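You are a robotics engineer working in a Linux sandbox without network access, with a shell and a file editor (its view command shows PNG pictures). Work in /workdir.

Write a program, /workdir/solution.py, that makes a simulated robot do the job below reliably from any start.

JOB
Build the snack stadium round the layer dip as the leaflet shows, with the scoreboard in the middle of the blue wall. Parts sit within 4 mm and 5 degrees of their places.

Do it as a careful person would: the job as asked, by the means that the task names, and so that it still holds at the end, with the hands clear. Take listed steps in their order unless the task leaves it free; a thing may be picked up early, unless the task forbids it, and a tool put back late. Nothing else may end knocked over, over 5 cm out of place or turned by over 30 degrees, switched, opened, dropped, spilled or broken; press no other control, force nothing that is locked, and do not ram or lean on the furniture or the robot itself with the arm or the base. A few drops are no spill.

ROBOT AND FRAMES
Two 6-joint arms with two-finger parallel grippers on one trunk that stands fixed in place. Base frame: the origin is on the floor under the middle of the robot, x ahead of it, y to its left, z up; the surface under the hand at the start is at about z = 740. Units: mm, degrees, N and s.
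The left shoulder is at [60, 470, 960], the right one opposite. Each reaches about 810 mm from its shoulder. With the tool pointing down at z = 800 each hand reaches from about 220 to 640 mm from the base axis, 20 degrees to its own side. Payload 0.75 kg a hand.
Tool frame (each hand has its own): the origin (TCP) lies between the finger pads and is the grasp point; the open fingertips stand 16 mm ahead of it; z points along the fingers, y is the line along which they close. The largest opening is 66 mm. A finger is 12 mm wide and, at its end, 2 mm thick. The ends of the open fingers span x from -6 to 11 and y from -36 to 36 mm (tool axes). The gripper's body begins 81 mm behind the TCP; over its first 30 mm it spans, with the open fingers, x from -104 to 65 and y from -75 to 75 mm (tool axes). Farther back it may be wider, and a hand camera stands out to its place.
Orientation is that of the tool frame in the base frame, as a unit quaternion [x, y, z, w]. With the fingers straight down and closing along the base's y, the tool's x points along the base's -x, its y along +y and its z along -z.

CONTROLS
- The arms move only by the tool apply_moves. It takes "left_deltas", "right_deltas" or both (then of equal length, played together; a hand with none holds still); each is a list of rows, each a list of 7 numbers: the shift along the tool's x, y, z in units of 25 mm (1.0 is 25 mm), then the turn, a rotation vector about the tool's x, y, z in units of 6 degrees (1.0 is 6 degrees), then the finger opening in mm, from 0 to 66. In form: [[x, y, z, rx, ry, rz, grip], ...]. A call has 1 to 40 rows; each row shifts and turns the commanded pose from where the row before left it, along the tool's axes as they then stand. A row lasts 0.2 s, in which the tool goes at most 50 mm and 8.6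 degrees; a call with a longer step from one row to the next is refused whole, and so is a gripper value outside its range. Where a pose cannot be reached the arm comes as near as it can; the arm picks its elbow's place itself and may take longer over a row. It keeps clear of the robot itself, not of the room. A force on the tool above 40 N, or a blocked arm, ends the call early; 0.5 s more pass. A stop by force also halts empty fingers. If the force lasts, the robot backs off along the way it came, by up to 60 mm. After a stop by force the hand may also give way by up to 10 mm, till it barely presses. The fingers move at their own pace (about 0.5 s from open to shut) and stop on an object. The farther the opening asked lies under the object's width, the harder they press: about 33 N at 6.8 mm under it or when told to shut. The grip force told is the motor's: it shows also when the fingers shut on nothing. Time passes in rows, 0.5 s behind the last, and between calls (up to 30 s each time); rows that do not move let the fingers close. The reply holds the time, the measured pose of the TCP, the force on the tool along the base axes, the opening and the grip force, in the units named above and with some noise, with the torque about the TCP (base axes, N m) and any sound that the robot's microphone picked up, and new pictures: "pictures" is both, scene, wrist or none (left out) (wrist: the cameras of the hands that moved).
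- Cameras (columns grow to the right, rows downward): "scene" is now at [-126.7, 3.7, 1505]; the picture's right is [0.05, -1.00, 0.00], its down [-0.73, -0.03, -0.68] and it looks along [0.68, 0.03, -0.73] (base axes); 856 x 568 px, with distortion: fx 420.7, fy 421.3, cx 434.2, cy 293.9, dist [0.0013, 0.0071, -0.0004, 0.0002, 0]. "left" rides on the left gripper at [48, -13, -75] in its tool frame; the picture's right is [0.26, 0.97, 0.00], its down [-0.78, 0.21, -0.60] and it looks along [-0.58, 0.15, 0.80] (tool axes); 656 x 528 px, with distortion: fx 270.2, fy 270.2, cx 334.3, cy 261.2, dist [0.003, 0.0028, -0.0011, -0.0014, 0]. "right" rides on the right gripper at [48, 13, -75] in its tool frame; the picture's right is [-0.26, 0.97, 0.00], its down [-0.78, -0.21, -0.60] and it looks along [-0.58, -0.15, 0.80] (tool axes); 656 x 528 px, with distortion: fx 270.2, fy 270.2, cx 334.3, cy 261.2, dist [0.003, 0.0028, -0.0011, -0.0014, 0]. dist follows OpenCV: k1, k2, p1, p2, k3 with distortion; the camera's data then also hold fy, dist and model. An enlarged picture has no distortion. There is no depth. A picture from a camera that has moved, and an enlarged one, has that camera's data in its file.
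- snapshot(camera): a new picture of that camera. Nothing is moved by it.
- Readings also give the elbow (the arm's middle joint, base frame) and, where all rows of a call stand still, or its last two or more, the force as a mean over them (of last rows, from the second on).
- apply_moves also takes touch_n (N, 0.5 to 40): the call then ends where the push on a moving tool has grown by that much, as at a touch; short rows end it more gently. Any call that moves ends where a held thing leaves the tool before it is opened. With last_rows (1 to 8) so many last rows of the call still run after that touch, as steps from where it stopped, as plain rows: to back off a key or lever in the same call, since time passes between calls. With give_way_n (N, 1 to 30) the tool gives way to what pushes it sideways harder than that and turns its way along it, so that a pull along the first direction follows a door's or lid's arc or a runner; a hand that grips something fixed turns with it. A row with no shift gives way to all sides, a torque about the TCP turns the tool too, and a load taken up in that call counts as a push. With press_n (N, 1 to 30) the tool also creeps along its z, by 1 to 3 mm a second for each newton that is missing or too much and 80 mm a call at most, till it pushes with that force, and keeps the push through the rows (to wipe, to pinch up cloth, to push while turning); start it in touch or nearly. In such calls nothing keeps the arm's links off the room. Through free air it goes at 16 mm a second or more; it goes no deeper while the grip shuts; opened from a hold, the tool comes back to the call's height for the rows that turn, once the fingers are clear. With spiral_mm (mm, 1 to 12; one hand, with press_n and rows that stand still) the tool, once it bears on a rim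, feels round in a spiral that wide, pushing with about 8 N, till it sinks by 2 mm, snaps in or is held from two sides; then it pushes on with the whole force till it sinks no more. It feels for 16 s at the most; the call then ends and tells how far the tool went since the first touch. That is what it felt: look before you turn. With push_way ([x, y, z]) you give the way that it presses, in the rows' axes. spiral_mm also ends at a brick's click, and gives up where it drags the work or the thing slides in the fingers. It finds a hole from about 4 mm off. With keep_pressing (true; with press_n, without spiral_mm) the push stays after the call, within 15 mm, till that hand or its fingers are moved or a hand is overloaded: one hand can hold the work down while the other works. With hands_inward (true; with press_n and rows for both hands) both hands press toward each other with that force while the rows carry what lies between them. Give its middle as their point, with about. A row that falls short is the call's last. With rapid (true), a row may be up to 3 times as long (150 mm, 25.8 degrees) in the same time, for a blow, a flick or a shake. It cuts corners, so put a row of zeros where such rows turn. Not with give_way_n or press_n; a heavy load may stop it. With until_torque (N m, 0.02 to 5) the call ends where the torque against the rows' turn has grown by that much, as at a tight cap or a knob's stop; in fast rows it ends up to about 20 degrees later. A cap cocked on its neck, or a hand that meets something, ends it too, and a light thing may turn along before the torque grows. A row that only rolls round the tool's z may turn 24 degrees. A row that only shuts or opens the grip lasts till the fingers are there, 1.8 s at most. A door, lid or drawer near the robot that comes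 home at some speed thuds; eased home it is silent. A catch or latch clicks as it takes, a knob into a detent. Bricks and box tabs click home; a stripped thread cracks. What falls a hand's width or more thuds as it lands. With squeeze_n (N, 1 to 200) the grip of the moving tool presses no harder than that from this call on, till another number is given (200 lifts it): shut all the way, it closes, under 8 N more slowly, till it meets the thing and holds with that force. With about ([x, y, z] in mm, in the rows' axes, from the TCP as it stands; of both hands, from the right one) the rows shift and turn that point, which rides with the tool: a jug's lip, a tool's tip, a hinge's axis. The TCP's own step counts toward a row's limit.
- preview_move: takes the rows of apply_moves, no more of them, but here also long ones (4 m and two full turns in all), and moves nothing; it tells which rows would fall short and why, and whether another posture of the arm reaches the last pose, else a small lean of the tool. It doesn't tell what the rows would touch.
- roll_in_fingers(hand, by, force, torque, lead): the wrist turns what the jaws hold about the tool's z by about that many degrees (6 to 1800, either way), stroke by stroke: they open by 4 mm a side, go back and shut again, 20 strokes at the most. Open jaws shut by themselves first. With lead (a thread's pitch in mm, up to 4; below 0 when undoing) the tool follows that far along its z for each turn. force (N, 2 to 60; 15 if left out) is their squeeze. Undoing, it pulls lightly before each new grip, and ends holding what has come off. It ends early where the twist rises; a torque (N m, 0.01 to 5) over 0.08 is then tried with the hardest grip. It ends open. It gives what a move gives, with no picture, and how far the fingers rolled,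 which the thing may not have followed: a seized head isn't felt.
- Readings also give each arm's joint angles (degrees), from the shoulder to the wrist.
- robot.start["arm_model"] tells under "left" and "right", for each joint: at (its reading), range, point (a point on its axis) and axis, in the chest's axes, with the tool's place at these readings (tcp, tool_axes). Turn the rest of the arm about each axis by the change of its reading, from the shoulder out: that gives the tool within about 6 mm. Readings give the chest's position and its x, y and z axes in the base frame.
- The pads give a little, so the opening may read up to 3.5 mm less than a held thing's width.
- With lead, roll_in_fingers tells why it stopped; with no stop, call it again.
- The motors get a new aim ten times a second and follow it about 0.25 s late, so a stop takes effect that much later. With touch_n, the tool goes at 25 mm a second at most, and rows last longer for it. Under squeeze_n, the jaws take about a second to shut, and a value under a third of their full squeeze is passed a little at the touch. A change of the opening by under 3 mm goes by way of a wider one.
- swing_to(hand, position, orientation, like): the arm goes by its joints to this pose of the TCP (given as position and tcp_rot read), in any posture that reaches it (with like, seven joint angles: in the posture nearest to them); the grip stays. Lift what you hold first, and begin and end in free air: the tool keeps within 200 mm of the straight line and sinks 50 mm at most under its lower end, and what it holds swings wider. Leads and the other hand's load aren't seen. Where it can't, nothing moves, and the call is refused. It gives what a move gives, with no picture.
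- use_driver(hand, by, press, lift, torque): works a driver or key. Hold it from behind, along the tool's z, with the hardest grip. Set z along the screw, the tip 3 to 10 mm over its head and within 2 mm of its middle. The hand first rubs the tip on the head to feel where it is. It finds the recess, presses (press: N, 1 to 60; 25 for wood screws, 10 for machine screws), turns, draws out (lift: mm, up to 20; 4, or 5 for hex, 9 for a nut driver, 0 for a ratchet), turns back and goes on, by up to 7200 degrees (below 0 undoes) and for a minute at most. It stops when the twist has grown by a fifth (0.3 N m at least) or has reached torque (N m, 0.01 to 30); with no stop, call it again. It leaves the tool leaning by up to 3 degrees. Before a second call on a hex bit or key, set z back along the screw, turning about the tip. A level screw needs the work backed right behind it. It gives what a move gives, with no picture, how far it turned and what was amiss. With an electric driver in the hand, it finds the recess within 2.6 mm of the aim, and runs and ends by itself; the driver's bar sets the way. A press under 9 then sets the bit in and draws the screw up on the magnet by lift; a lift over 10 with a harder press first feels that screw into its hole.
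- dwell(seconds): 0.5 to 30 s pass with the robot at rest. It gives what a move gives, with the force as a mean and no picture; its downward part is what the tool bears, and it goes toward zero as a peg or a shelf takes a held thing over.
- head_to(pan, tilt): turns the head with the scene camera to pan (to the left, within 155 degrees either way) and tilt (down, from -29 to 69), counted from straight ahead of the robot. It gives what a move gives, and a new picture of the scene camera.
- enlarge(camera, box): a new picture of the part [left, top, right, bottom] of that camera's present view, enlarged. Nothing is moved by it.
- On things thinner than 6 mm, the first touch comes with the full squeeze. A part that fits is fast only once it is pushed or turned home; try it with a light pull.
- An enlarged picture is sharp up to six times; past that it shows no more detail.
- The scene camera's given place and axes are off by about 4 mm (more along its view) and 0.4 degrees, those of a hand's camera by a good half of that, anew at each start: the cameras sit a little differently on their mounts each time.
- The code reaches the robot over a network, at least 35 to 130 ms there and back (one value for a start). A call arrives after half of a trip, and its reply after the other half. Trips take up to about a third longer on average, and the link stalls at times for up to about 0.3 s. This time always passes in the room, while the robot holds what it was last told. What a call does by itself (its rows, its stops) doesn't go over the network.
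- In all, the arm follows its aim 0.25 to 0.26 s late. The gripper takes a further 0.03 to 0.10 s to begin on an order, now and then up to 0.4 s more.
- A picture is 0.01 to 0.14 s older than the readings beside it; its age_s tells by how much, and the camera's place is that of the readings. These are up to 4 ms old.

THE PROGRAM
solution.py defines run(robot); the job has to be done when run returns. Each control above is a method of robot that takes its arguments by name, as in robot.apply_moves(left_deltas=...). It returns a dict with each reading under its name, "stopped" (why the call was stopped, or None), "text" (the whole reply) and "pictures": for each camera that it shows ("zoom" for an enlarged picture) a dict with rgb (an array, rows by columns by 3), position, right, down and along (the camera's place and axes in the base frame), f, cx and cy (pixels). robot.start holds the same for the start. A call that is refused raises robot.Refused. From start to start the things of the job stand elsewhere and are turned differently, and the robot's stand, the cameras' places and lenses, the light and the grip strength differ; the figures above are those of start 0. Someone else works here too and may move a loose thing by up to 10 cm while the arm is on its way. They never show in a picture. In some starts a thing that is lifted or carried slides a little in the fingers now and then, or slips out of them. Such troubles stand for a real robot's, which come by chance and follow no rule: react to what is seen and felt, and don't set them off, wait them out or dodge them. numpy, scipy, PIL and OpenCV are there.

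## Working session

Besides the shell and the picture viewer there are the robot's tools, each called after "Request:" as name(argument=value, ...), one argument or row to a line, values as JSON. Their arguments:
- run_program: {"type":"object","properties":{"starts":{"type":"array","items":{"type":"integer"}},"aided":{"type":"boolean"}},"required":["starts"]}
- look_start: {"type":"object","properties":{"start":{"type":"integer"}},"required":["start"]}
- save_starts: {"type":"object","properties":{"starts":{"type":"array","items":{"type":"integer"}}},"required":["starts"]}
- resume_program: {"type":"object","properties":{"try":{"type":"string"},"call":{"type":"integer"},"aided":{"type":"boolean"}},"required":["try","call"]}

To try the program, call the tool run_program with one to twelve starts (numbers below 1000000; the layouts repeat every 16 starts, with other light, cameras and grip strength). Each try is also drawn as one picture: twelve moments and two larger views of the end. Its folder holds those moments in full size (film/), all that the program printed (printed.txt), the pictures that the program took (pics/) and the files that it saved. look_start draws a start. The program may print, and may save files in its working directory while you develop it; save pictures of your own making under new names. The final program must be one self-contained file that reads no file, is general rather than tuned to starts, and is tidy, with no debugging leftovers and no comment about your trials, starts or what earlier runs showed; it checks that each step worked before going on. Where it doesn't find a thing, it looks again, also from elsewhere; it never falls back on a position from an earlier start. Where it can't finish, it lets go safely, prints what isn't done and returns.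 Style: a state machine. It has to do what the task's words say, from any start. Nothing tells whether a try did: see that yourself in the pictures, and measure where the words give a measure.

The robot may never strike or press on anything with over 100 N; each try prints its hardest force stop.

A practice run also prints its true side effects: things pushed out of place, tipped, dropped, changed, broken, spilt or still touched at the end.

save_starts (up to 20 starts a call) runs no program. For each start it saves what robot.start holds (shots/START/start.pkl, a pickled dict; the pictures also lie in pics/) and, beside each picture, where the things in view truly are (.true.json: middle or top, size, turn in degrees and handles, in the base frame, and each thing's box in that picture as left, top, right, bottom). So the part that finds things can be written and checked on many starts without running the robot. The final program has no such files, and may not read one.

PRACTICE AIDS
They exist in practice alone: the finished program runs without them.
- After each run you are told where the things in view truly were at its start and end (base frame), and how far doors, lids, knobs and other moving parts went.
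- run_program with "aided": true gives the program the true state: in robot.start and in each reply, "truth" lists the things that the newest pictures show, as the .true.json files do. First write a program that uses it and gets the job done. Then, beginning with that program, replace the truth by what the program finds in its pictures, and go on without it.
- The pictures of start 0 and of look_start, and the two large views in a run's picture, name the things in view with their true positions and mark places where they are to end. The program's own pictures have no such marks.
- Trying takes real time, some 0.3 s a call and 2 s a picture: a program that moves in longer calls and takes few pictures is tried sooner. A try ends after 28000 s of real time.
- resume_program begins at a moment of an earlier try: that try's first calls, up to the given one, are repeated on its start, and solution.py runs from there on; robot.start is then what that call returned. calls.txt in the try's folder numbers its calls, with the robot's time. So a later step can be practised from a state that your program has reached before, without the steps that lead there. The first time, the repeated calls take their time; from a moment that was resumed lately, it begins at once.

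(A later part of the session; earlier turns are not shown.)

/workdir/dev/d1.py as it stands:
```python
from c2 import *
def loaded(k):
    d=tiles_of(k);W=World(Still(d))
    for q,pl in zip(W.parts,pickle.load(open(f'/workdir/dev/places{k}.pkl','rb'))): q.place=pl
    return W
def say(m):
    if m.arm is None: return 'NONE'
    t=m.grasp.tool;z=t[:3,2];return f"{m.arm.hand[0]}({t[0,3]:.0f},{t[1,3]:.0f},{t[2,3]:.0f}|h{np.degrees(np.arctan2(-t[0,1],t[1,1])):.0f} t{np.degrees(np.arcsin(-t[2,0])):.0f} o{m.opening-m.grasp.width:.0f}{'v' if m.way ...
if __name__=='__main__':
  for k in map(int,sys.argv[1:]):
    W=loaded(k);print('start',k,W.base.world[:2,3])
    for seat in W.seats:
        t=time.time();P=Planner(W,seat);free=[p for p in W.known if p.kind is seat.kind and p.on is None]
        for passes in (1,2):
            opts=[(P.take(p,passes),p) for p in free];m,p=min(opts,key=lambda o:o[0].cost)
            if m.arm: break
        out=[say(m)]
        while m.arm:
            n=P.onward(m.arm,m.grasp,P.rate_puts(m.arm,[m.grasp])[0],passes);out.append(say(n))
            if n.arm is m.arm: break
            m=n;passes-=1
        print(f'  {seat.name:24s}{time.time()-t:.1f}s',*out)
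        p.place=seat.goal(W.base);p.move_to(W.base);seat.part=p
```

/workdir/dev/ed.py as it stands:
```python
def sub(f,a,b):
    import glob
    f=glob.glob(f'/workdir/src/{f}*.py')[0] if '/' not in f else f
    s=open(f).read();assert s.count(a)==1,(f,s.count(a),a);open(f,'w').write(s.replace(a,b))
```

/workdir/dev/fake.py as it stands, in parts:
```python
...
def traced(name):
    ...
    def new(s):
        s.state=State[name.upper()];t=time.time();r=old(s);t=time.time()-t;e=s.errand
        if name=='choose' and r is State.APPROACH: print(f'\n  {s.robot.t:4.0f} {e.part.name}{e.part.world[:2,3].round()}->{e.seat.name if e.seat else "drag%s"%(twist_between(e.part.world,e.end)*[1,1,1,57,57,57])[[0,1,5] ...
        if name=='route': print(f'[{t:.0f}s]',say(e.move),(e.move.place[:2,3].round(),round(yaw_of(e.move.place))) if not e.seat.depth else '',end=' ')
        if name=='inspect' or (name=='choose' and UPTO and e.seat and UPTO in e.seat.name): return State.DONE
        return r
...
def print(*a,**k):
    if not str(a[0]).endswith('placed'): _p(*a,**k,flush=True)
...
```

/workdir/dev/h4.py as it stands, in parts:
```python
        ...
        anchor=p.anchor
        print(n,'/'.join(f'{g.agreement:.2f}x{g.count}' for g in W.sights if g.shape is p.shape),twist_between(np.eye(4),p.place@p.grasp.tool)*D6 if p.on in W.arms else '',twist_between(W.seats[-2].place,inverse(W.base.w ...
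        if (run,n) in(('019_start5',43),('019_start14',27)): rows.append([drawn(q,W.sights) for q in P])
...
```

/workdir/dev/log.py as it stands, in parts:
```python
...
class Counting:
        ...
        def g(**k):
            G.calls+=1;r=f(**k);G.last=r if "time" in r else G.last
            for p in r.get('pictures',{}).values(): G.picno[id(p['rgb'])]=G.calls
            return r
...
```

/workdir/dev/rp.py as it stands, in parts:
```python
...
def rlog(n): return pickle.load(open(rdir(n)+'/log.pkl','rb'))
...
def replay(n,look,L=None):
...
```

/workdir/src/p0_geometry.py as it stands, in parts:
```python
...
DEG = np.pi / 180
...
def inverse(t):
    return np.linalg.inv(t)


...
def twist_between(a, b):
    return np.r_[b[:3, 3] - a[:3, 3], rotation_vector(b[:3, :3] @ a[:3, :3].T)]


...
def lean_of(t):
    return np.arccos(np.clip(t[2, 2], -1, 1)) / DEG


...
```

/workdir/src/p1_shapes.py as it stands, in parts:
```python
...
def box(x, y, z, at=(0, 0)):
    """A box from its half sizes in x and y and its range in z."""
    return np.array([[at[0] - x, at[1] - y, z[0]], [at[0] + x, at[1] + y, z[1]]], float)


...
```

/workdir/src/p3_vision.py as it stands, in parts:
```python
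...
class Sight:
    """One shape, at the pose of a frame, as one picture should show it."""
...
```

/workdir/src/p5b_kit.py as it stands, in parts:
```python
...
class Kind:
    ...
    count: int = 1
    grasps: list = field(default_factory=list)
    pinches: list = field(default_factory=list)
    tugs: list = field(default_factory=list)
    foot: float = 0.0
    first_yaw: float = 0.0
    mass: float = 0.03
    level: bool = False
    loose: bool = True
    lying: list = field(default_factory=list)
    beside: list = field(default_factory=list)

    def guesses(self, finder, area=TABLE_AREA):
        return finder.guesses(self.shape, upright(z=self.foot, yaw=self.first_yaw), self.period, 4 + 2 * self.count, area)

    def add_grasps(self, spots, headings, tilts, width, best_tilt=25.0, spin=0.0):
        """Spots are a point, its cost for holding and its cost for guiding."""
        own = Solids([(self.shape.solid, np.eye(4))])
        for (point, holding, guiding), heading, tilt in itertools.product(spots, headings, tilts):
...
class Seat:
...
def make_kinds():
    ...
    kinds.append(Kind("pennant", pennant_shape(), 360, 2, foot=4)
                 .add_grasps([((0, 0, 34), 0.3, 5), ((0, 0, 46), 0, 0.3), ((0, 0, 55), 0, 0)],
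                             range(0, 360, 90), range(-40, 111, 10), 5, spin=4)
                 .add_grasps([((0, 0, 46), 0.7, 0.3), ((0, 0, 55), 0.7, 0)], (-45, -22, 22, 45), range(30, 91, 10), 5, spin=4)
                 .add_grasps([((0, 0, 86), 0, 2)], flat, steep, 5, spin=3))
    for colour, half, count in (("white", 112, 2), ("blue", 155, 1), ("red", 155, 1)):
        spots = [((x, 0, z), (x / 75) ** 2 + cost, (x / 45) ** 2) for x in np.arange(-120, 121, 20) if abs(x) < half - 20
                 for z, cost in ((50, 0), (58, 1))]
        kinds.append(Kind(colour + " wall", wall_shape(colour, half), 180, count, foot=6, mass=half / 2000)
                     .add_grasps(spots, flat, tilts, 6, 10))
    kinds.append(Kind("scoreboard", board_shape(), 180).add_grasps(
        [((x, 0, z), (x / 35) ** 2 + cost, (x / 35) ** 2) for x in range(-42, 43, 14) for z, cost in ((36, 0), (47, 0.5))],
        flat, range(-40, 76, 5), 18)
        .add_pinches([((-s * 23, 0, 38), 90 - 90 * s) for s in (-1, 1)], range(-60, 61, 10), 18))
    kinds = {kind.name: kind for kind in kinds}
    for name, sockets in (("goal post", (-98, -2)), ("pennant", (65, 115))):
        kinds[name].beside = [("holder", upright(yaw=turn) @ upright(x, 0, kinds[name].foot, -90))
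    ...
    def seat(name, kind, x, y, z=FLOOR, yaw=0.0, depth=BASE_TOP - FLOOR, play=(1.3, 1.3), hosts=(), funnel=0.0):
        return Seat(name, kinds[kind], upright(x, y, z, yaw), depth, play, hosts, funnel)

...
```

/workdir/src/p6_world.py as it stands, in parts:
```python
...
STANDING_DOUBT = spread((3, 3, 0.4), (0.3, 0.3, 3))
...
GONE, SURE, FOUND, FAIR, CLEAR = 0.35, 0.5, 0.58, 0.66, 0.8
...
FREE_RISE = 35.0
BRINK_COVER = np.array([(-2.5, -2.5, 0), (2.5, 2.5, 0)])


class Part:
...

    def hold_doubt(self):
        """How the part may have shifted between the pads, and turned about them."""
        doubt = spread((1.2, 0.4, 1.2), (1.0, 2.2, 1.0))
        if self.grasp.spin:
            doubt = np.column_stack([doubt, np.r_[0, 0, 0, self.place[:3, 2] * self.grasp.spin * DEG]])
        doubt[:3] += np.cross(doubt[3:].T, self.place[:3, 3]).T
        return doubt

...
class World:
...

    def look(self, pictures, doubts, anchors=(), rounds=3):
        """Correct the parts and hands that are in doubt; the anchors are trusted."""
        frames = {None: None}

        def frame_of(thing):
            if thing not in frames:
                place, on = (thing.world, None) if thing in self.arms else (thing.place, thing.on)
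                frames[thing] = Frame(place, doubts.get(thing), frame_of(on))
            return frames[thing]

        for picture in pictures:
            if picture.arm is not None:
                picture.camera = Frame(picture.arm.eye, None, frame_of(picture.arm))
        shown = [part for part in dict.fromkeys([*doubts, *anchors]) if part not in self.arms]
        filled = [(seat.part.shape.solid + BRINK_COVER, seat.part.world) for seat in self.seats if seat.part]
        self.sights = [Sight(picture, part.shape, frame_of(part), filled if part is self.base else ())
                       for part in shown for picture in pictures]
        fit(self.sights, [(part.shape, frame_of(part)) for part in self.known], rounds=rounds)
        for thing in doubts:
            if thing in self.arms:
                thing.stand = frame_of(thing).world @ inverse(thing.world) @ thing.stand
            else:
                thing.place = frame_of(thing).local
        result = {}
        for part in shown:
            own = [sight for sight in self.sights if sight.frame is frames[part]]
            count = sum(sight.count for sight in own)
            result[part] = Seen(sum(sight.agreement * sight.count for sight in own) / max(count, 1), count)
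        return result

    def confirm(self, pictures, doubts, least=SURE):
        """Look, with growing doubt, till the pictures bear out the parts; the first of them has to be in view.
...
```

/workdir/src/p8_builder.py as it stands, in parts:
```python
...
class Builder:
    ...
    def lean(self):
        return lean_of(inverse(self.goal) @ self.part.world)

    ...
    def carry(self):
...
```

View /workdir/v/a.jpg

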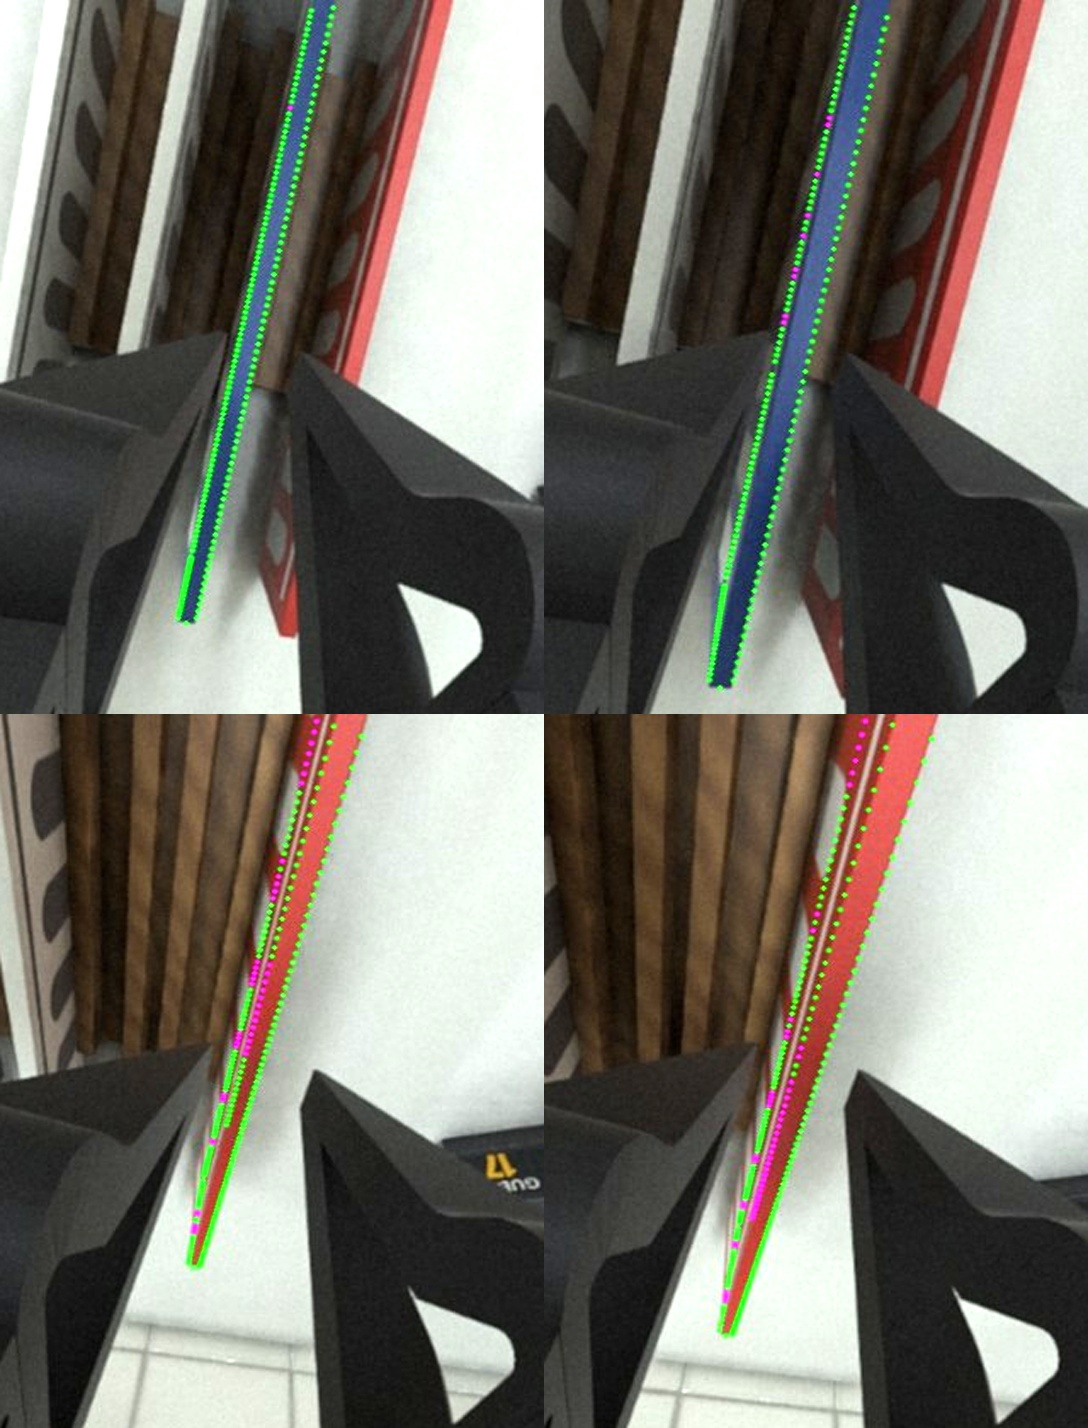

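```bash
cd /workdir; sed -n 120,298p src/p3_vision.py; sed -n 20,119p src/p1_shapes.py; grep -n "def wall_shape" -A14 src/p2_parts.py
```

```text
    light = colours.max(-1) / 170
    beyond = np.maximum(paint[..., 4] / np.maximum(light, 1e-3), light / paint[..., 5])
    beyond = np.maximum(beyond - 1, 0) / 0.2
    return np.exp(-0.5 * ((red ** 2 + blue ** 2) / 2 + beyond ** 2))


def blocked(eye, points, solids):
    """Whether the line from the eye to each point passes through one of (boxes, pose)."""
    result = np.zeros(len(points), bool)
    for boxes, place in solids:
        into = inverse(place)
        origin = carry(into, eye)
        rays = carry(into, points) - origin
        rays = np.where(np.abs(rays) < 1e-9, 1e-9, rays)
        outer = np.array([[boxes[:, 0].min(0), boxes[:, 1].max(0)]])
        near = np.flatnonzero(~result & pierced(origin, rays, outer))
        if len(near):
            result[near] = pierced(origin, rays[near], boxes)
    return result


def pierced(origin, rays, boxes):
    low = (boxes[:, 0] + 0.15 - origin) / rays[:, None]
    high = (boxes[:, 1] - 0.15 - origin) / rays[:, None]
    enter, leave = np.minimum(low, high).max(2), np.maximum(low, high).min(2)
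    end = 1 - 1.0 / np.linalg.norm(rays, axis=1)[:, None]
    return ((enter < leave) & (leave > 0) & (enter < end)).any(1)


class Sight:
    """One shape, at the pose of a frame, as one picture should show it."""

    def __init__(self, picture, shape, frame, covers=(), weight=1.0, most=260):
        self.picture, self.shape, self.frame, self.covers = picture, shape, frame, covers
        self.weight, self.most = weight, most
        self.count = 0
        self.agreement = 0.0

    def lay_out(self, solids):
        """Pick the samples that are in view, with their pixels and outward normals."""
        shape, picture, place = self.shape, self.picture, self.frame.world
        camera = picture.camera.world
        towards = unit(carry(inverse(place), camera[:3, 3]) - shape.point)
        facing = np.array([(shape.first * towards).sum(1), (shape.second * towards).sum(1)])
        corner = shape.kind <= HORIZON
        crease = corner & (facing > 0.06).all(0)
        seen = np.where(corner, crease | (facing[0] * facing[1] < 0), (shape.kind == ROD) | (facing[0] > 0.1))
        seen &= ~(crease & ((shape.radius > 1.6) | (shape.kind == HORIZON)))
        out = unit(np.cross(shape.along, towards))
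        lead = np.where((corner & ~crease)[:, None], shape.first + shape.second, shape.second)
        out *= np.where((out * lead).sum(1) < 0, -1, 1)[:, None]
        bulge = np.where(crease[:, None], (shape.first + shape.second) * 0.7071, out)
        points = carry(place, shape.point + bulge * shape.radius[:, None])
        local = carry(inverse(camera), points)
        pixels = picture.project(local)
        seen &= (local[:, 2] > 25) & picture.shows(pixels, local[:, 2]) & (np.abs((shape.along * towards).sum(1)) < 0.985)
        index = np.flatnonzero(seen)
        sharp = np.where(corner[:, None], carry(place, shape.point + (shape.first + shape.second) * shape.radius[:, None]), points)
        index = index[~blocked(camera[:3, 3], sharp[index], [*solids, *self.covers, *picture.covers, (shape.boxes, place)])]
        if len(index) > self.most:
            index = index[np.linspace(0, len(index) - 1, self.most).astype(int)]
        self.index, self.count = index, len(index)
        self.points, self.pixels, self.crease = points[index], pixels[index], crease[index]
        self.depth = local[index, 2:]
        steps = [(picture.project(local[index] + 0.1 * camera[axis, :3]) - self.pixels) / 0.1
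                 for axis in range(3)]
        motion = np.stack(steps, -1)
        tangent = np.einsum("nij,nj->ni", motion, shape.along[index] @ place[:3, :3].T)
        self.reach = np.clip(np.linalg.norm(tangent, axis=1) * 1.2, 1.0, 4.0)
        self.tangent = unit(tangent)
        normal = self.tangent[:, ::-1] * (1, -1)
        outward = np.einsum("nij,nj->ni", motion, out[index] @ place[:3, :3].T)
        self.normal = normal * np.where((normal * outward).sum(1) < 0, -1, 1)[:, None]
        self.gradient = np.einsum("ni,nij->nj", self.normal, motion)
        self.blur = np.hypot(1, SHAPE_DOUBT * np.linalg.norm(self.gradient, axis=1))[:, None]

    def jacobian(self, frames):
        """How the samples move along their normals with the free values of the frames."""
        blocks = []
        for frame in frames:
            sign = (frame in self.frame.chain) - (frame in self.picture.camera.chain)
            axes = np.eye(3) if frame.parent is None else frame.parent.world[:3, :3]
            moment = np.cross(self.points - frame.world[:3, 3], self.gradient)
            blocks.append(sign * np.hstack([self.gradient @ axes, moment @ axes]) @ frame.freedom)
        return np.hstack(blocks) if blocks else np.zeros((self.count, 0))

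    def find_edges(self, width, most=4):
        """The likeliest edges along each sample's normal: their offsets and merits."""
        picture = self.picture
        steps = np.arange(-width - 4, width + 5)
        line = self.pixels[:, None] + steps[:, None] * self.normal[:, None]
        aside = (self.tangent * self.reach[:, None])[:, None]
        profile = sum(picture.sample(line + k * aside) for k in np.linspace(-1, 1, 5)) / 5
        slope = np.linalg.norm(profile[:, 2:] - profile[:, :-2], axis=2)
        before, here, after = slope[:, 2:-4], slope[:, 3:-3], slope[:, 4:-2]
        peak = (here > before) & (here >= after)
        offset = steps[4:-4] + 0.5 * (before - after) / np.minimum(before + after - 2 * here, -1e-6)
        inner, outer = profile[:, 2:-6], profile[:, 6:-2]
        contrast = here / (np.maximum(inner.max(2), outer.max(2)) + 40)
        merit = peak * contrast ** 2 / (contrast ** 2 + 0.05 ** 2) * picture.shows(line[:, 4:-4], self.depth, 1)
        paint = PALETTE[self.shape.paint[self.index]][:, None]
        within, beyond = likeness(inner, paint), likeness(outer, paint)
        brink = (self.shape.kind[self.index] == BRINK)[:, None]
        darker = outer.sum(2) < inner.sum(2)
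        merit *= within * np.where(self.crease[:, None], 0.7 * beyond,
                                   np.where(brink, darker, 1 - 0.4 * beyond))
        best = np.argsort(-merit * (1 - 0.2 * np.abs(steps[4:-4]) / width), axis=1)[:, :most]
        return np.take_along_axis(offset, best, 1), np.take_along_axis(merit, best, 1)


def fit(sights, solids=(), search=True, rounds=3):
    """Move the free frames until the sights agree with their pictures.

    Solids are (shape, frame) pairs that may hide an edge."""
    frames = [f for s in sights for f in s.frame.chain + s.picture.camera.chain if len(f.value)]
    frames = list(dict.fromkeys(frames))
    ends = np.cumsum([len(f.value) for f in frames])
    for turn in range(rounds):
        wide = search and turn == 0
        for sight in sights:
            sight.lay_out([(s.boxes, f.world) for s, f in solids if f is not sight.frame])
        live = [s for s in sights if s.count]
        if not live or not frames:
            break
        jacobian = np.vstack([s.jacobian(frames) for s in live])
        width = np.percentile(np.linalg.norm(jacobian, axis=1), 80) * 3 if wide else 4
        width = int(np.clip(width, 4, 70))
        found = [s.find_edges(width, 6 if width > 12 else 3) for s in live]
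        offsets, merits = (np.vstack(part) for part in zip(*found))
        weights = np.concatenate([np.full(s.count, s.weight) for s in live])
        value = np.concatenate([f.value for f in frames])
        blur = np.vstack([s.blur for s in live])
        offsets, jacobian = (offsets + (jacobian @ value)[:, None]) / blur, jacobian / blur
        if width > 5:
            value = best_guess(jacobian, offsets, merits * weights[:, None], width)
        value, covariance, support = polish(jacobian, offsets, merits, weights, value)
        for frame, end in zip(frames, ends):
            own = slice(end - len(frame.value), end)
            frame.value = value[own]
            frame.covariance = frame.freedom @ covariance[own, own] @ frame.freedom.T
        for sight, share in zip(live, np.split(support, np.cumsum([s.count for s in live])[:-1])):
            sight.support, sight.agreement = share, share.mean()


def best_guess(jacobian, offsets, merits, width, count=160):
    """Let guesses from all over the prior slide onto edges, and return the best."""
    every = max(1, len(jacobian) // 220)
    jacobian, offsets, merits = (a[::every].astype(np.float32) for a in (jacobian, offsets, merits))
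    size = jacobian.shape[1]
    guesses = np.random.default_rng(0).normal(size=(count, size)).astype(np.float32) * 1.2
    guesses[:count // 4] *= 0.4
    guesses[0] = 0
    outer = (jacobian[:, :, None] * jacobian[:, None]).reshape(len(jacobian), -1)
    for stage, sigma in enumerate(np.geomspace(max(width / 6, 2.0), 1.2, 9).tolist()):
        miss = offsets - (guesses @ jacobian.T)[..., None]
        share = merits * np.exp(-0.5 * (miss / sigma) ** 2)
        score = share.max(2).sum(1) - 0.5 * (guesses ** 2).sum(1)
        if stage in (4, 6):
            kept = np.argsort(-score)[:len(guesses) // 2]
            guesses, miss, share, score = guesses[kept], miss[kept], share[kept], score[kept]
        share /= (share.sum(2, keepdims=True) + 0.15) * sigma ** 2 * 4
        normal = (share.sum(2) @ outer).reshape(-1, size, size) + np.eye(size, dtype=np.float32)
        pull = (share * miss).sum(2) @ jacobian - guesses
        guesses = guesses + np.linalg.solve(normal, pull[..., None])[..., 0]
    return guesses[np.argmax(score)].astype(float)


def polish(jacobian, offsets, merits, weights, value):
    """Robust least squares on the nearest edges: values, their covariance, each sample's support."""
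    for sigma in (1.8, 1.4, 1.1, 0.9, 0.8, 0.7):
        miss = offsets - (jacobian @ value)[:, None]
        share = merits * np.exp(-0.5 * (miss / sigma) ** 2)
        share *= weights[:, None] / (share.sum(1, keepdims=True) + 0.15)
        normal = (jacobian.T * share.sum(1)) @ jacobian + np.eye(len(value))
        value = value + np.linalg.solve(normal, (share * miss).sum(1) @ jacobian - value)
    support = (np.minimum(merits * 4, 1) * np.exp(-0.5 * (miss / 1.2) ** 2)).max(1)
    return value, np.linalg.inv(normal), support


        return [block]
    pieces, rest = [], block.copy()
    for axis in (2, 1, 0):
        for side in (0, 1):
            if rest[0, axis] < hole[side, axis] < rest[1, axis]:
                piece = rest.copy()
                piece[1 - side, axis] = rest[side, axis] = hole[side, axis]
                pieces.append(piece)
    return pieces


class Shape:
    """Each edge sample has a point, a direction, the normals of its two faces and a radius.

    A badge is a point with a colour that tells the shape from others like it."""

    def __init__(self, colour, blocks=(), holes=(), radius=0.0, corner=0.0, step=2.5, keep=None):
        self.step = step
        self.colour = colour
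        self.badge = None
        boxes = list(blocks)
        for hole in holes:
            boxes = [piece for block in boxes for piece in without(block, hole)]
        self.boxes = self.solid = np.array(boxes).reshape(-1, 2, 3)
        self.point, self.along, self.first, self.second = np.zeros((4, 0, 3))
        self.radius, self.kind, self.paint = np.zeros(0), np.zeros(0, int), np.zeros(0, int)
        for block in [*blocks, *holes]:
            for axis in range(3):
                self._add_box_edges(block, axis, radius, corner, keep)

    def _add_box_edges(self, block, axis, radius, corner, keep):
        one, two = [a for a in range(3) if a != axis]
        radius, trim = (corner, radius) if axis == 2 else (radius, corner)
        for i, j in itertools.product((0, 1), repeat=2):
            ends = block.copy()
            ends[:, one], ends[:, two] = block[i, one], block[j, two]
            ends[:, axis] += (trim, -trim)
            points = self._points_between(*ends)
            signs = list(itertools.product((-1, 1), repeat=2))
            normals = [(s * np.eye(3)[one], t * np.eye(3)[two]) for s, t in signs]
            filled = np.array([inside(self.boxes, points - 0.05 * (a + b)) for a, b in normals])
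            for full, (a, b) in zip(filled, normals):
                chosen = full & (filled.sum(0) == 1)
                if keep is not None:
                    chosen &= keep(points, axis)
                self._append(points[chosen], np.eye(3)[axis], a, b, radius, CORNER, self.colour)

    def _points_between(self, a, b):
        count = max(1, round(np.linalg.norm(b - a) / self.step) - 1)
        return a + (b - a) * np.linspace(0, 1, count + 2)[1:-1, None]

    def _append(self, points, along, first, second, radius, kind, colour):
        ones = np.ones(len(points), int)
        self.point = np.vstack([self.point, points - radius * (first + second)])
        self.along = np.vstack([self.along, np.outer(ones, along)])
        self.first = np.vstack([self.first, np.outer(ones, first)])
        self.second = np.vstack([self.second, np.outer(ones, second)])
        self.radius = np.r_[self.radius, ones * radius]
        self.kind = np.r_[self.kind, ones * kind]
        self.paint = np.r_[self.paint, ones * list(COLOURS).index(colour)]

    def add_edge(self, a, b, first, second, radius=0.0, kind=None, colour=None):
        a, b = np.array(a, float), np.array(b, float)
        self._append(self._points_between(a, b), unit(b - a), first, second, radius,
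                     CORNER if kind is None else kind, colour or self.colour)

    def add_rod(self, a, b, radius, colour=None):
        for start, end in ((a, b), (b, a)):
            self.add_edge(start, end, np.zeros(3), np.zeros(3), radius, ROD, colour)
        ends = np.array([a, b], float)
        margin = radius * (1 - np.abs(unit(ends[1] - ends[0])))
        self.boxes = np.vstack([self.boxes, [[ends.min(0) - 0.7 * margin, ends.max(0) + 0.7 * margin]]])
        self.solid = np.vstack([self.solid, [[ends.min(0) - margin, ends.max(0) + margin]]])

    def add_ring(self, z, radius, at=(0, 0), face=1, inward=False):
        """The rim of a round end that faces up or down, or of a round hole."""
        for angle in np.arange(12) * np.pi / 6:
            out = np.array([np.cos(angle), np.sin(angle), 0])
            self._append((out * radius + (*at, z))[None], np.cross(Z, out), face * Z,
                         -out if inward else out, 0.0, BRINK if inward else CORNER, self.colour)

    def add_outline(self, corners, normal, colour=None, kind=None):
        """The border of a flat patch whose corners run anticlockwise round its normal."""
        corners = np.array(corners, float)
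        for a, b in zip(corners, np.roll(corners, -1, 0)):
            self.add_edge(a, b, normal, unit(np.cross(b - a, normal)),
                          kind=PATCH if kind is None else kind, colour=colour)

    @property
    def bounds(self):
        return np.array([self.solid[:, 0].min(0), self.solid[:, 1].max(0)])

    @property
    def corners(self):
        return np.array(list(itertools.product(*self.bounds.T)))


# Kinds of edges: between two faces, the same where only one face shows, along a round bar, round a flat patch, round a hollow.
CORNER, HORIZON, ROD, PATCH, BRINK = range(5)

92:def wall_shape(colour, half):
93-    return Shape(colour, [box(half, 3, (0, 64.5))])
94-
95-
96-def board_shape():
97-    return Shape("black", [box(42, 9, (0, 51))], [box(50, 4, (-1, 14))], step=1.5)
98-
99-
100-def pennant_shape():
101-    shape = Shape("walnut", step=1.5)
102-    shape.add_rod((0, 0, 0), (0, 0, 95), 2.43)
103-    shape.add_ring(95, 2.43)
104-    shape.add_ring(0, 2.43, face=-1)
105-    for z, way in ((64.6, -1), (93.0, 1)):
106-        root, tip = np.array([3, 0, z]), np.array([45.5, 0, 78.5])
```

```bash
cd /workdir/dev; export OMP_NUM_THREADS=1; grep -n "STANDING_DOUBT" ../src/*.py; grep -n "def spread" -A8 ../src/*.py; cat > t.py <<'EOF'
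from rp import *
import re
tag=sys.argv[1];out={}
for d in sorted(glob.glob('/workdir/runs/02[56]_start*')):
    n=os.path.basename(d);L=rlog(n)
    for e in L['looks']:
        if e['state'] not in('APPROACH','GRASP'): continue
        i=e['doubts'][0][0]
        if not 15<=i<=19 or e['S']['parts'][i][1] is not None: continue
        B,P,D=replay(n,e['n'],L);W=B.world;p=W.parts[i]
        if 'wall' not in p.name: continue
        if e['state']=='GRASP': continue
        if hasattr(p,'standing_doubt'): D[p]=p.standing_doubt()
        a=P[0].arm;b0=p.world;h0=a.world
        try: W.confirm(P,D,SURE)
        except Setback as s: print(s)
        rel=inverse(p.world)
        print(n[9:],e['n'],p.name[:3],'lean %.1f'%lean_of(p.world),'dtop',(carry(p.world,Z*64)-carry(b0,Z*64)).round(1),'hand',twist_between(h0,a.world)[:3].round(1),' '.join(f'{g.agreement:.2f}x{g.count}' for g in W.sights))
EOF
python3 t.py a > fo/w0; cat fo/w0
```

```text
../src/p6_world.py:6:STANDING_DOUBT = spread((3, 3, 0.4), (0.3, 0.3, 3))
../src/p6_world.py:285:            seen = self.look([picture], {part: STANDING_DOUBT})[part]
../src/p6_world.py:367:            self.choose(finder.picture, part, guesses[part.kind], STANDING_DOUBT)
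../src/p6_world.py:373:                self.choose(finder.picture, part, hints + guesses[part.kind], STANDING_DOUBT)
../src/p6_world.py:378:        merit, part.place = self.merit(finder.picture, part, STANDING_DOUBT), place
../src/p6_world.py:381:            self.choose(finder.picture, part, guesses, STANDING_DOUBT, (max(FOUND, merit + 0.12), place))
../src/p6_world.py:387:        if self.look([picture], {base: STANDING_DOUBT[:, [0, 1, 5]]})[base].share < FOUND:
../src/p8_builder.py:130:            picture = self.observe([self.arm], {part: STANDING_DOUBT}, focus, SURE if self.setbacks else FAIR)
../src/p8_builder.py:483:        self.observe([arm], {part: STANDING_DOUBT}, part.corners)
../src/p0_geometry.py:91:def spread(shift=(0, 0, 0), turn=(0, 0, 0)):
../src/p0_geometry.py-92-    """Columns that span a pose's uncertainty, from deviations in mm and degrees."""
../src/p0_geometry.py-93-    sigma = np.r_[np.broadcast_to(shift, 3), np.broadcast_to(turn, 3) * DEG]
../src/p0_geometry.py-94-    return np.diag(sigma)[:, sigma > 0]
../src/p0_geometry.py-95-
../src/p0_geometry.py-96-
30 125 blu lean 1.7 dtop [-0.7  0.2 -0.2] hand [0.5 0.7 1.4] 0.86x131 0.97x260
30 140 red lean 1.2 dtop [ 0.1 -0.2  0. ] hand [0.2 1.2 1.8] 0.82x202 0.95x260
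30 152 whi lean 0.4 dtop [0.1 0.6 0. ] hand [ 0.4  0.6 -0. ] 0.90x191 0.82x260
30 166 whi lean 0.5 dtop [ 0.1 -0.1 -0. ] hand [-0.4  0.6 -0.5] 0.80x209 0.77x260
33 142 blu lean 0.5 dtop [ 0.4 -0.1  0. ] hand [0.4 0.9 0.8] 0.61x218 1.00x257
33 154 red lean 0.3 dtop [2.1 9.1 0.1] hand [0.2 0.6 1. ] 0.67x260 0.74x260
33 166 whi lean 0.2 dtop [1.3 5.1 0.2] hand [ 0.2  0.9 -0.5] 0.72x231 0.94x260
33 178 whi lean 0.4 dtop [-0.   1.2  0.2] hand [ 0.9  0.7 -0.4] 0.93x260 0.78x260
35 172 blu lean 0.3 dtop [-1.2  0.   0. ] hand [0.1 1.2 0.1] 0.63x90 0.99x260
35 187 red lean 0.7 dtop [ 0.6 -0.1  0.1] hand [-0.3  1.3  0.5] 0.82x243 0.93x260
35 200 whi lean 0.3 dtop [0.5 2.5 0.1] hand [ 0.2  0.8 -0.1] 0.92x211 0.79x260
35 211 whi lean 0.4 dtop [-0.   0.2 -0.1] hand [0.1 0.8 0.2] 0.90x167 0.80x260
36 147 blu lean 0.2 dtop [-1.9 -0.1 -0.1] hand [-0.   0.3  0.4] 0.69x105 0.76x260
36 162 red lean 0.4 dtop [-1.   0.2  0.1] hand [-0.   0.5 -1.1] 0.80x191 0.85x239
36 175 whi lean 0.3 dtop [-1.2  0.9  0.3] hand [-0.1  1.  -1.6] 0.92x120 0.75x138
36 189 whi lean 0.3 dtop [ 0.1  0.1 -0. ] hand [ 0.5 -0.8 -0.3] 0.91x227 0.89x187
37 139 blu lean 1.6 dtop [-0.9  0.2 -0.1] hand [0.  1.4 0.9] 0.93x117 0.98x245
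37 154 red lean 1.0 dtop [ 1.  -0.2 -0. ] hand [0.3 1.6 1.9] 0.84x204 0.88x260
37 166 whi lean 2.1 dtop [-2.2 -1.8 -0.2] hand [0.2 1.2 0.8] 0.97x158 0.66x260
37 180 whi lean 0.3 dtop [-0.5  0.1  0.1] hand [0.7 0.7 0.1] 0.92x225 0.74x260
48 147 blu lean 0.9 dtop [-0.2  0.  -0.1] hand [-0.1  1.1  1.7] 0.84x140 0.75x260
48 163 red lean 0.5 dtop [-1.   3.2  0.1] hand [-0.1  0.5 -0.3] 0.83x260 0.82x260
48 174 whi lean 0.2 dtop [ 0.1  0.2 -0. ] hand [0.1 0.4 0. ] 0.97x182 0.75x260
48 192 whi lean 0.2 dtop [-0.5  0.6  0. ] hand [0.7 0.2 0.4] 0.93x224 0.73x260
39 147 blu lean 2.2 dtop [ 0.6  0.  -0.1] hand [0.5 1.1 1.5] 0.93x205 0.93x219
39 170 red lean 1.0 dtop [-2.2  0.2 -0.2] hand [ 0.3 -0.2 -0.4] 0.80x248 0.71x260
39 183 whi lean 1.2 dtop [0.2 0.1 0. ] hand [-0.1  0.8  0.4] 0.91x184 0.83x242
39 203 whi lean 0.2 dtop [-1.8 -0.3 -0.1] hand [ 0.2  0.1 -0.1] 0.90x224 0.74x260
44 154 blu lean 1.9 dtop [-0.5  0.  -0.1] hand [0.2 2.2 1.6] 0.93x117 0.95x259
44 169 red lean 0.7 dtop [0.4 1.2 0.1] hand [-0.2  2.2  1. ] 0.80x240 0.89x260
44 180 whi lean 0.3 dtop [-0.1  3.3  0.2] hand [ 0.4  1.  -0.6] 0.89x211 0.79x260
44 191 whi lean 0.3 dtop [-0.4  0.4  0.1] hand [ 0.6  1.1 -0. ] 0.89x174 0.76x260
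45 138 blu lean 1.8 dtop [ 0.5 -0.1  0. ] hand [0.4 1.4 1.1] 0.88x129 0.96x260
45 153 red lean 0.8 dtop [-0.1  0.   0.2] hand [0.5 1.4 0.9] 0.70x217 0.97x260
45 164 whi lean 0.4 dtop [0.9 3.  0.2] hand [ 0.6  0.9 -1.1] 0.84x218 0.79x260
45 176 whi lean 0.5 dtop [-0.1  0.2  0. ] hand [0.3 0.8 0. ] 0.76x171 0.78x260
52 148 blu lean 1.1 dtop [-1.4 -0.1 -0.1] hand [-0.2  1.8  1.5] 0.89x127 0.72x260
52 163 red lean 1.0 dtop [ 1.1 11.6  0. ] hand [0.1 0.8 1.1] 0.61x258 0.74x216
52 164 red lean 1.3 dtop [-0.1  0.1 -0.1] hand [-0.2  1.1  0.6] 0.76x193 0.80x255
52 178 whi lean 0.3 dtop [-1.6  0.6 -0. ] hand [-0.1  0.9 -0.2] 0.97x126 0.72x225
52 200 whi lean 0.2 dtop [-0.6  0.2  0.1] hand [ 0.5  0.8 -0.7] 0.90x214 0.91x205
79 163 blu lean 0.5 dtop [-0.9  0.2 -0.2] hand [0.  0.3 0.5] 0.65x119 0.98x260
79 179 red lean 0.6 dtop [-0.3  0.1 -0. ] hand [-0.   0.5 -0.1] 0.85x199 0.95x260
79 191 whi lean 0.3 dtop [ 0. -0.  0.] hand [ 0.   0.8 -0.4] 0.97x143 0.81x260
79 202 whi lean 0.3 dtop [-0.  -0.1  0. ] hand [ 0.   0.8 -0.2] 0.98x106 0.77x260
95 166 blu lean 1.0 dtop [-0.9  0.1  0. ] hand [-0.2  1.7  0.5] 0.95x152 0.98x260
95 184 red lean 0.5 dtop [-0.3  3.2  0.1] hand [-0.1  0.9 -0.2] 0.83x232 0.93x260
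95 195 whi lean 0.4 dtop [ 0.4 -0.  -0. ] hand [-0.   0.9 -0. ] 0.94x158 0.79x260
95 209 whi lean 0.4 dtop [-0.4  0.   0.1] hand [ 0.1  1.3 -0. ] 0.90x152 0.75x260
```

```bash
cd /workdir/dev; export OMP_NUM_THREADS=1; cp -r ../src ../dev/src_026; cat > e.py <<'EOF'
from ed import sub
sub('p6','''BRINK_COVER = np.array([(-2.5, -2.5, 0), (2.5, 2.5, 0)])
''','''BRINK_COVER = np.array([(-2.5, -2.5, 0), (2.5, 2.5, 0)])
RACK_COVER = box(170, 4, (-2, 12))[None]
''')
sub('p6','''    def hold_doubt(self):
''','''    def standing_doubt(self):
        """How the part may have shifted on the table; in the rack, it may also lean."""
        if not self.kind.racked:
            return STANDING_DOUBT
        return np.column_stack([STANDING_DOUBT, np.r_[0, 0, 0, self.place[:3, 0] * 1.2 * DEG]])

    def hold_doubt(self):
''')
sub('p6','''        filled = [(seat.part.shape.solid + BRINK_COVER, seat.part.world) for seat in self.seats if seat.part]
        self.sights = [Sight(picture, part.shape, frame_of(part), filled if part is self.base else ())
                       for part in shown for picture in pictures]
''','''        self.sights = [Sight(picture, part.shape, frame_of(part), self.covers(part, picture)) for part in shown for picture in pictures]
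''')
sub('p6','''    def look(self, pictures''','''    def covers(self, part, picture):
        """What hides edges that would mislead: those of filled sockets, and a wall's foot seen from right above its rack."""
        if part is self.base:
            return [(seat.part.shape.solid + BRINK_COVER, seat.part.world) for seat in self.seats if seat.part]
        return [(RACK_COVER, part.world)] if part.kind.racked and part.on is None and picture.arm else []

    def look(self, pictures''')
sub('p5b','''    loose: bool = True
''','''    loose: bool = True
    racked: bool = False
''')
sub('p5b','''foot=6, mass=half / 2000)''','''foot=6, mass=half / 2000, racked=True)''')
EOF
python3 e.py; grep -n "lying" ../src/*.py; python3 t.py b > fo/w1 & cd /workdir/dev; export OMP_NUM_THREADS=1; sed 's/if hasattr(p,.standing_doubt.).*//' t.py > t2.py; python3 t2.py c > fo/w2; wait; paste -d'\n' fo/w2 fo/w1 | awk 'NR%2{a=$0;next}{print a " || " substr($0,12)}' | sed 's/  */ /g; s/dtop //g; s/hand //g; s/lean //g'
```

```text
../src/p5b_kit.py:45:    lying: list = field(default_factory=list)
30 125 blu 0.7 [-0.8 0.3 -0.2] [0.3 0.3 1.1] 0.87x117 0.99x260 || 0.7 [-0.8 0.3 -0.2] [0.3 0.3 1.1] 0.86x116 0.99x260
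30 140 red 1.0 [ 0.2 -0. -0.1] [0.3 0.4 0.7] 0.90x134 0.96x260 || 1.0 [ 0.2 -0.1 -0.1] [0.3 0.3 0.7] 0.90x133 0.96x260
30 152 whi 0.4 [0.2 0.6 0. ] [0.5 0.6 0. ] 0.94x127 0.82x260 || 0.5 [0.2 0.6 0. ] [0.5 0.6 0. ] 0.94x127 0.82x260
30 166 whi 0.5 [ 0.1 -0.1 -0.1] [-0.3 0.5 -0.2] 0.95x121 0.77x260 || 0.5 [ 0.1 -0.1 -0.1] [-0.3 0.5 -0.3] 0.95x121 0.77x260
33 142 blu 0.6 [ 0.4 -0.1 0. ] [0.5 0.9 0.8] 0.77x155 1.00x257 || 0.8 [ 0.5 -0.1 0. ] [0.5 0.9 0.8] 0.82x135 0.99x257
33 154 red 4.3 [ 1.5 9.4 -0.1] [0.1 0.6 0.2] 0.81x206 0.88x260 || 4.5 [ 1.5 9.4 -0.1] [0.1 0.7 0.2] 0.81x206 0.88x260
33 166 whi 0.2 [1.2 5.1 0.2] [ 0.2 0.8 -0.6] 0.90x160 0.94x260 || 0.2 [1.2 5.1 0.2] [ 0.2 0.9 -0.6] 0.90x160 0.94x260
33 178 whi 0.4 [-0. 1.2 0.2] [ 0.8 0.7 -0.4] 0.97x168 0.78x260 || 0.4 [-0. 1.2 0.2] [ 0.8 0.7 -0.3] 0.97x168 0.78x260
35 172 blu 0.4 [-1.3 0. 0. ] [0.1 1.2 0.1] 0.94x42 0.99x260 || 0.4 [-1.3 0. 0.1] [0.1 1.2 0.1] 0.94x42 0.99x260
35 187 red 0.5 [ 0.7 -0.1 0. ] [-0.1 0.8 -0.4] 0.92x168 0.94x260 || 0.5 [ 0.7 -0.1 0. ] [-0.1 0.8 -0.4] 0.92x168 0.94x260
35 200 whi 0.4 [0.6 2.5 0.1] [ 0.1 0.9 -0. ] 0.94x152 0.79x260 || 0.4 [0.6 2.5 0.1] [ 0.1 0.9 -0. ] 0.94x152 0.79x260
35 211 whi 0.4 [-0.1 0.2 -0. ] [0.1 0.8 0.1] 0.95x119 0.80x260 || 0.4 [-0. 0.2 -0. ] [0.1 0.8 0.1] 0.95x119 0.80x260
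36 147 blu 0.2 [-1.8 -0.1 -0.1] [-0. 0.3 0.4] 0.92x52 0.76x260 || 0.3 [-1.8 -0.1 -0.1] [-0. 0.3 0.3] 0.93x50 0.76x260
36 162 red 0.4 [-1. 0.1 0.1] [-0. 0.5 -1.5] 0.89x121 0.85x239 || 0.4 [-1. 0.1 0.2] [-0. 0.5 -1.5] 0.89x121 0.85x239
36 175 whi 0.4 [-1.4 1. 0.3] [-0.1 1.1 -1.6] 0.89x62 0.75x137 || 0.4 [-1.4 0.9 0.3] [-0.1 1. -1.6] 0.90x62 0.75x137
36 189 whi 0.3 [0.1 0. 0.1] [ 0.4 -0.6 -0.7] 0.98x132 0.89x187 || 0.3 [0.1 0. 0.1] [ 0.4 -0.6 -0.7] 0.98x132 0.90x187
37 139 blu 0.3 [-1.1 0.2 -0.1] [-0.2 0.9 0.5] 0.91x104 0.99x244 || 0.3 [-1.2 0.2 -0.1] [-0.2 0.9 0.5] 0.90x104 0.99x244
37 154 red 0.6 [ 0.9 -0.2 0. ] [ 0. 0.9 -0. ] 0.92x130 0.89x260 || 0.7 [ 0.9 -0.2 0. ] [0. 0.9 0. ] 0.92x129 0.89x260
37 166 whi 5.5 [ 0.9 -1.8 -1. ] [-0.3 1.3 -0.1] 0.98x160 0.78x260 || 5.5 [ 0.5 -2. -0.3] [-0. 1. -0.] 0.98x160 0.78x260
37 180 whi 0.4 [-0.5 0.1 0.1] [0.6 0.8 0.1] 0.95x128 0.74x260 || 0.4 [-0.5 0.1 0.1] [0.6 0.8 0.1] 0.95x128 0.74x260
48 147 blu 0.3 [-0.2 0.1 -0.2] [0.1 0.2 1. ] 0.88x115 0.78x260 || 0.4 [-0.3 0.1 -0.1] [0.1 0.2 1. ] 0.88x110 0.78x260
48 163 red 0.4 [-0.9 3.2 0. ] [-0. 0.3 -0.3] 0.90x174 0.82x260 || 0.4 [-0.9 3.2 0. ] [-0. 0.3 -0.3] 0.90x173 0.82x260
48 174 whi 0.2 [ 0.2 0.2 -0. ] [0.1 0.4 0.1] 0.97x109 0.75x260 || 0.2 [ 0.2 0.2 -0. ] [0.1 0.4 0.1] 0.97x108 0.75x260
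48 192 whi 0.2 [-0.4 0.6 -0. ] [0.5 0.3 0.5] 0.95x127 0.73x260 || 3.2 [ 1.5 1. -0.1] [-0.1 0.3 0.2] 0.91x129 0.72x260
39 147 blu 0.2 [-0.2 -0. -0. ] [0.2 0.1 0.5] 0.86x136 0.98x216 || 0.2 [-0.2 -0. -0. ] [0.3 0.2 0.4] 0.90x118 0.98x216
39 170 red 1.3 [-2.2 0.2 -0.3] [ 0.3 -0.1 0.3] 0.88x146 0.72x260 || 1.3 [-2.2 0.1 -0.1] [0.3 0.3 0.7] 0.73x260 0.77x260
39 183 whi 3.2 [-0.9 0.1 -0.2] [ 0.2 0.2 -0.2] 0.95x158 0.90x242 || 4.2 [-1.4 0.1 -0.2] [ 0.2 0.3 -0.2] 0.74x226 0.95x241
39 203 whi 0.2 [-1.8 -0.3 -0.1] [0.2 0.2 0. ] 0.93x155 0.74x260 || 0.3 [-1.8 -0.3 -0.1] [0.2 0.2 0.1] 0.93x154 0.74x260
44 154 blu 0.3 [-1. -0. 0.1] [0.2 1.5 0.4] 1.00x73 0.98x257 || 0.3 [-1. -0. 0.1] [0.2 1.5 0.4] 1.00x73 0.98x257
44 169 red 0.5 [0.3 1.3 0.1] [0. 1.6 0.2] 0.92x162 0.89x260 || 0.5 [0.3 1.3 0.1] [0. 1.6 0.2] 0.92x162 0.89x260
44 180 whi 0.4 [-0. 3.2 0.2] [ 0.3 1.2 -0.4] 0.90x135 0.79x260 || 0.4 [-0. 3.2 0.2] [ 0.3 1.2 -0.4] 0.90x135 0.79x260
44 191 whi 0.4 [-0.4 0.4 0. ] [0.6 1.1 0.2] 0.97x88 0.76x260 || 0.4 [-0.4 0.4 0.1] [0.6 1.1 0.2] 0.97x88 0.76x260
45 138 blu 0.6 [ 0.2 -0. 0.1] [0.3 0.8 0.2] 0.99x82 0.99x260 || 0.7 [ 0.3 -0.1 0.1] [0.3 0.8 0.2] 0.99x82 0.99x260
45 153 red 0.7 [-0.1 0.1 0.2] [ 0.4 1. -0.4] 0.87x136 0.97x260 || 0.7 [-0.2 0. 0.2] [ 0.4 1. -0.4] 0.87x136 0.97x260
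45 164 whi 0.5 [0.9 2.9 0.2] [ 0.6 1. -0.9] 0.85x142 0.79x260 || 0.5 [0.9 2.9 0.2] [ 0.6 1. -0.9] 0.85x142 0.79x260
45 176 whi 0.5 [-0.1 0.2 0. ] [0.3 0.7 0. ] 0.99x88 0.78x260 || 0.5 [-0.1 0.2 0. ] [ 0.3 0.7 -0. ] 0.99x88 0.78x260
52 148 blu 0.3 [-1.7 -0.1 -0. ] [0. 1. 0.2] 0.99x81 0.77x260 || 0.3 [-1.7 -0.1 -0. ] [0. 1. 0.2] 0.99x81 0.77x260
52 163 red 1.0 [ 1.3 11.6 0.1] [0. 0.8 0.9] 0.61x258 0.74x216 || 1.4 [ 1.1 11.7 -0. ] [0. 0.9 0.6] 0.62x258 0.78x216
52 164 red 1.3 [-0.1 0.1 -0. ] [-0.1 0.9 -0.1] 0.79x131 0.80x255 || 1.5 [-0.1 0.1 -0.1] [-0.1 1. -0.2] 0.79x132 0.80x255
52 178 whi 0.2 [-1.4 0.6 -0. ] [-0.1 0.9 0. ] 1.00x73 0.73x225 || 1.8 [ 0.9 0.9 -0. ] [-0.1 0.9 0.1] 1.00x73 0.73x219
52 200 whi 0.3 [-0.6 0.2 0.1] [ 0.5 0.9 -0.8] 0.98x126 0.91x205 || 0.3 [-0.6 0.2 0.1] [ 0.5 0.9 -0.8] 0.98x126 0.91x205
79 163 blu 0.5 [-0.9 0.2 -0.2] [0. 0.4 0.6] 0.86x75 0.98x260 || 0.5 [-0.9 0.2 -0.2] [0. 0.4 0.6] 0.86x75 0.98x260
79 179 red 0.6 [-0.4 0.1 -0. ] [ 0. 0.5 -0.2] 0.91x151 0.95x260 || 0.6 [-0.4 0.1 -0. ] [ 0. 0.5 -0.2] 0.91x151 0.95x260
79 191 whi 0.3 [ 0.1 -0. 0. ] [ 0. 0.8 -0.3] 0.99x93 0.81x260 || 0.3 [ 0.1 -0. 0. ] [ 0. 0.9 -0.3] 0.99x93 0.81x260
79 202 whi 0.4 [ 0. -0.1 0. ] [-0. 0.9 0. ] 1.00x63 0.78x260 || 0.5 [ 0. -0.1 0. ] [-0. 0.9 0. ] 1.00x63 0.78x260
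95 166 blu 0.6 [-0.9 0.1 -0. ] [-0.1 1.2 -0.1] 0.99x103 0.99x260 || 0.6 [-0.9 0.1 -0. ] [-0.1 1.1 -0.1] 0.99x103 0.99x260
95 184 red 0.5 [-0.4 3.2 0.1] [-0. 0.9 -0.3] 0.90x144 0.93x260 || 0.5 [-0.4 3.2 0.1] [-0. 0.9 -0.3] 0.90x144 0.93x260
95 195 whi 0.5 [ 0.5 -0. -0. ] [-0.1 1.1 0.2] 0.96x89 0.79x260 || 0.5 [ 0.5 -0. -0. ] [-0.1 1.1 0.2] 0.96x89 0.79x260
95 209 whi 0.4 [-0.4 0. 0.1] [0.2 1.3 0.1] 0.99x81 0.75x260 || 0.4 [-0.4 0. 0.1] [0.2 1.3 0.1] 0.99x81 0.75x260
```

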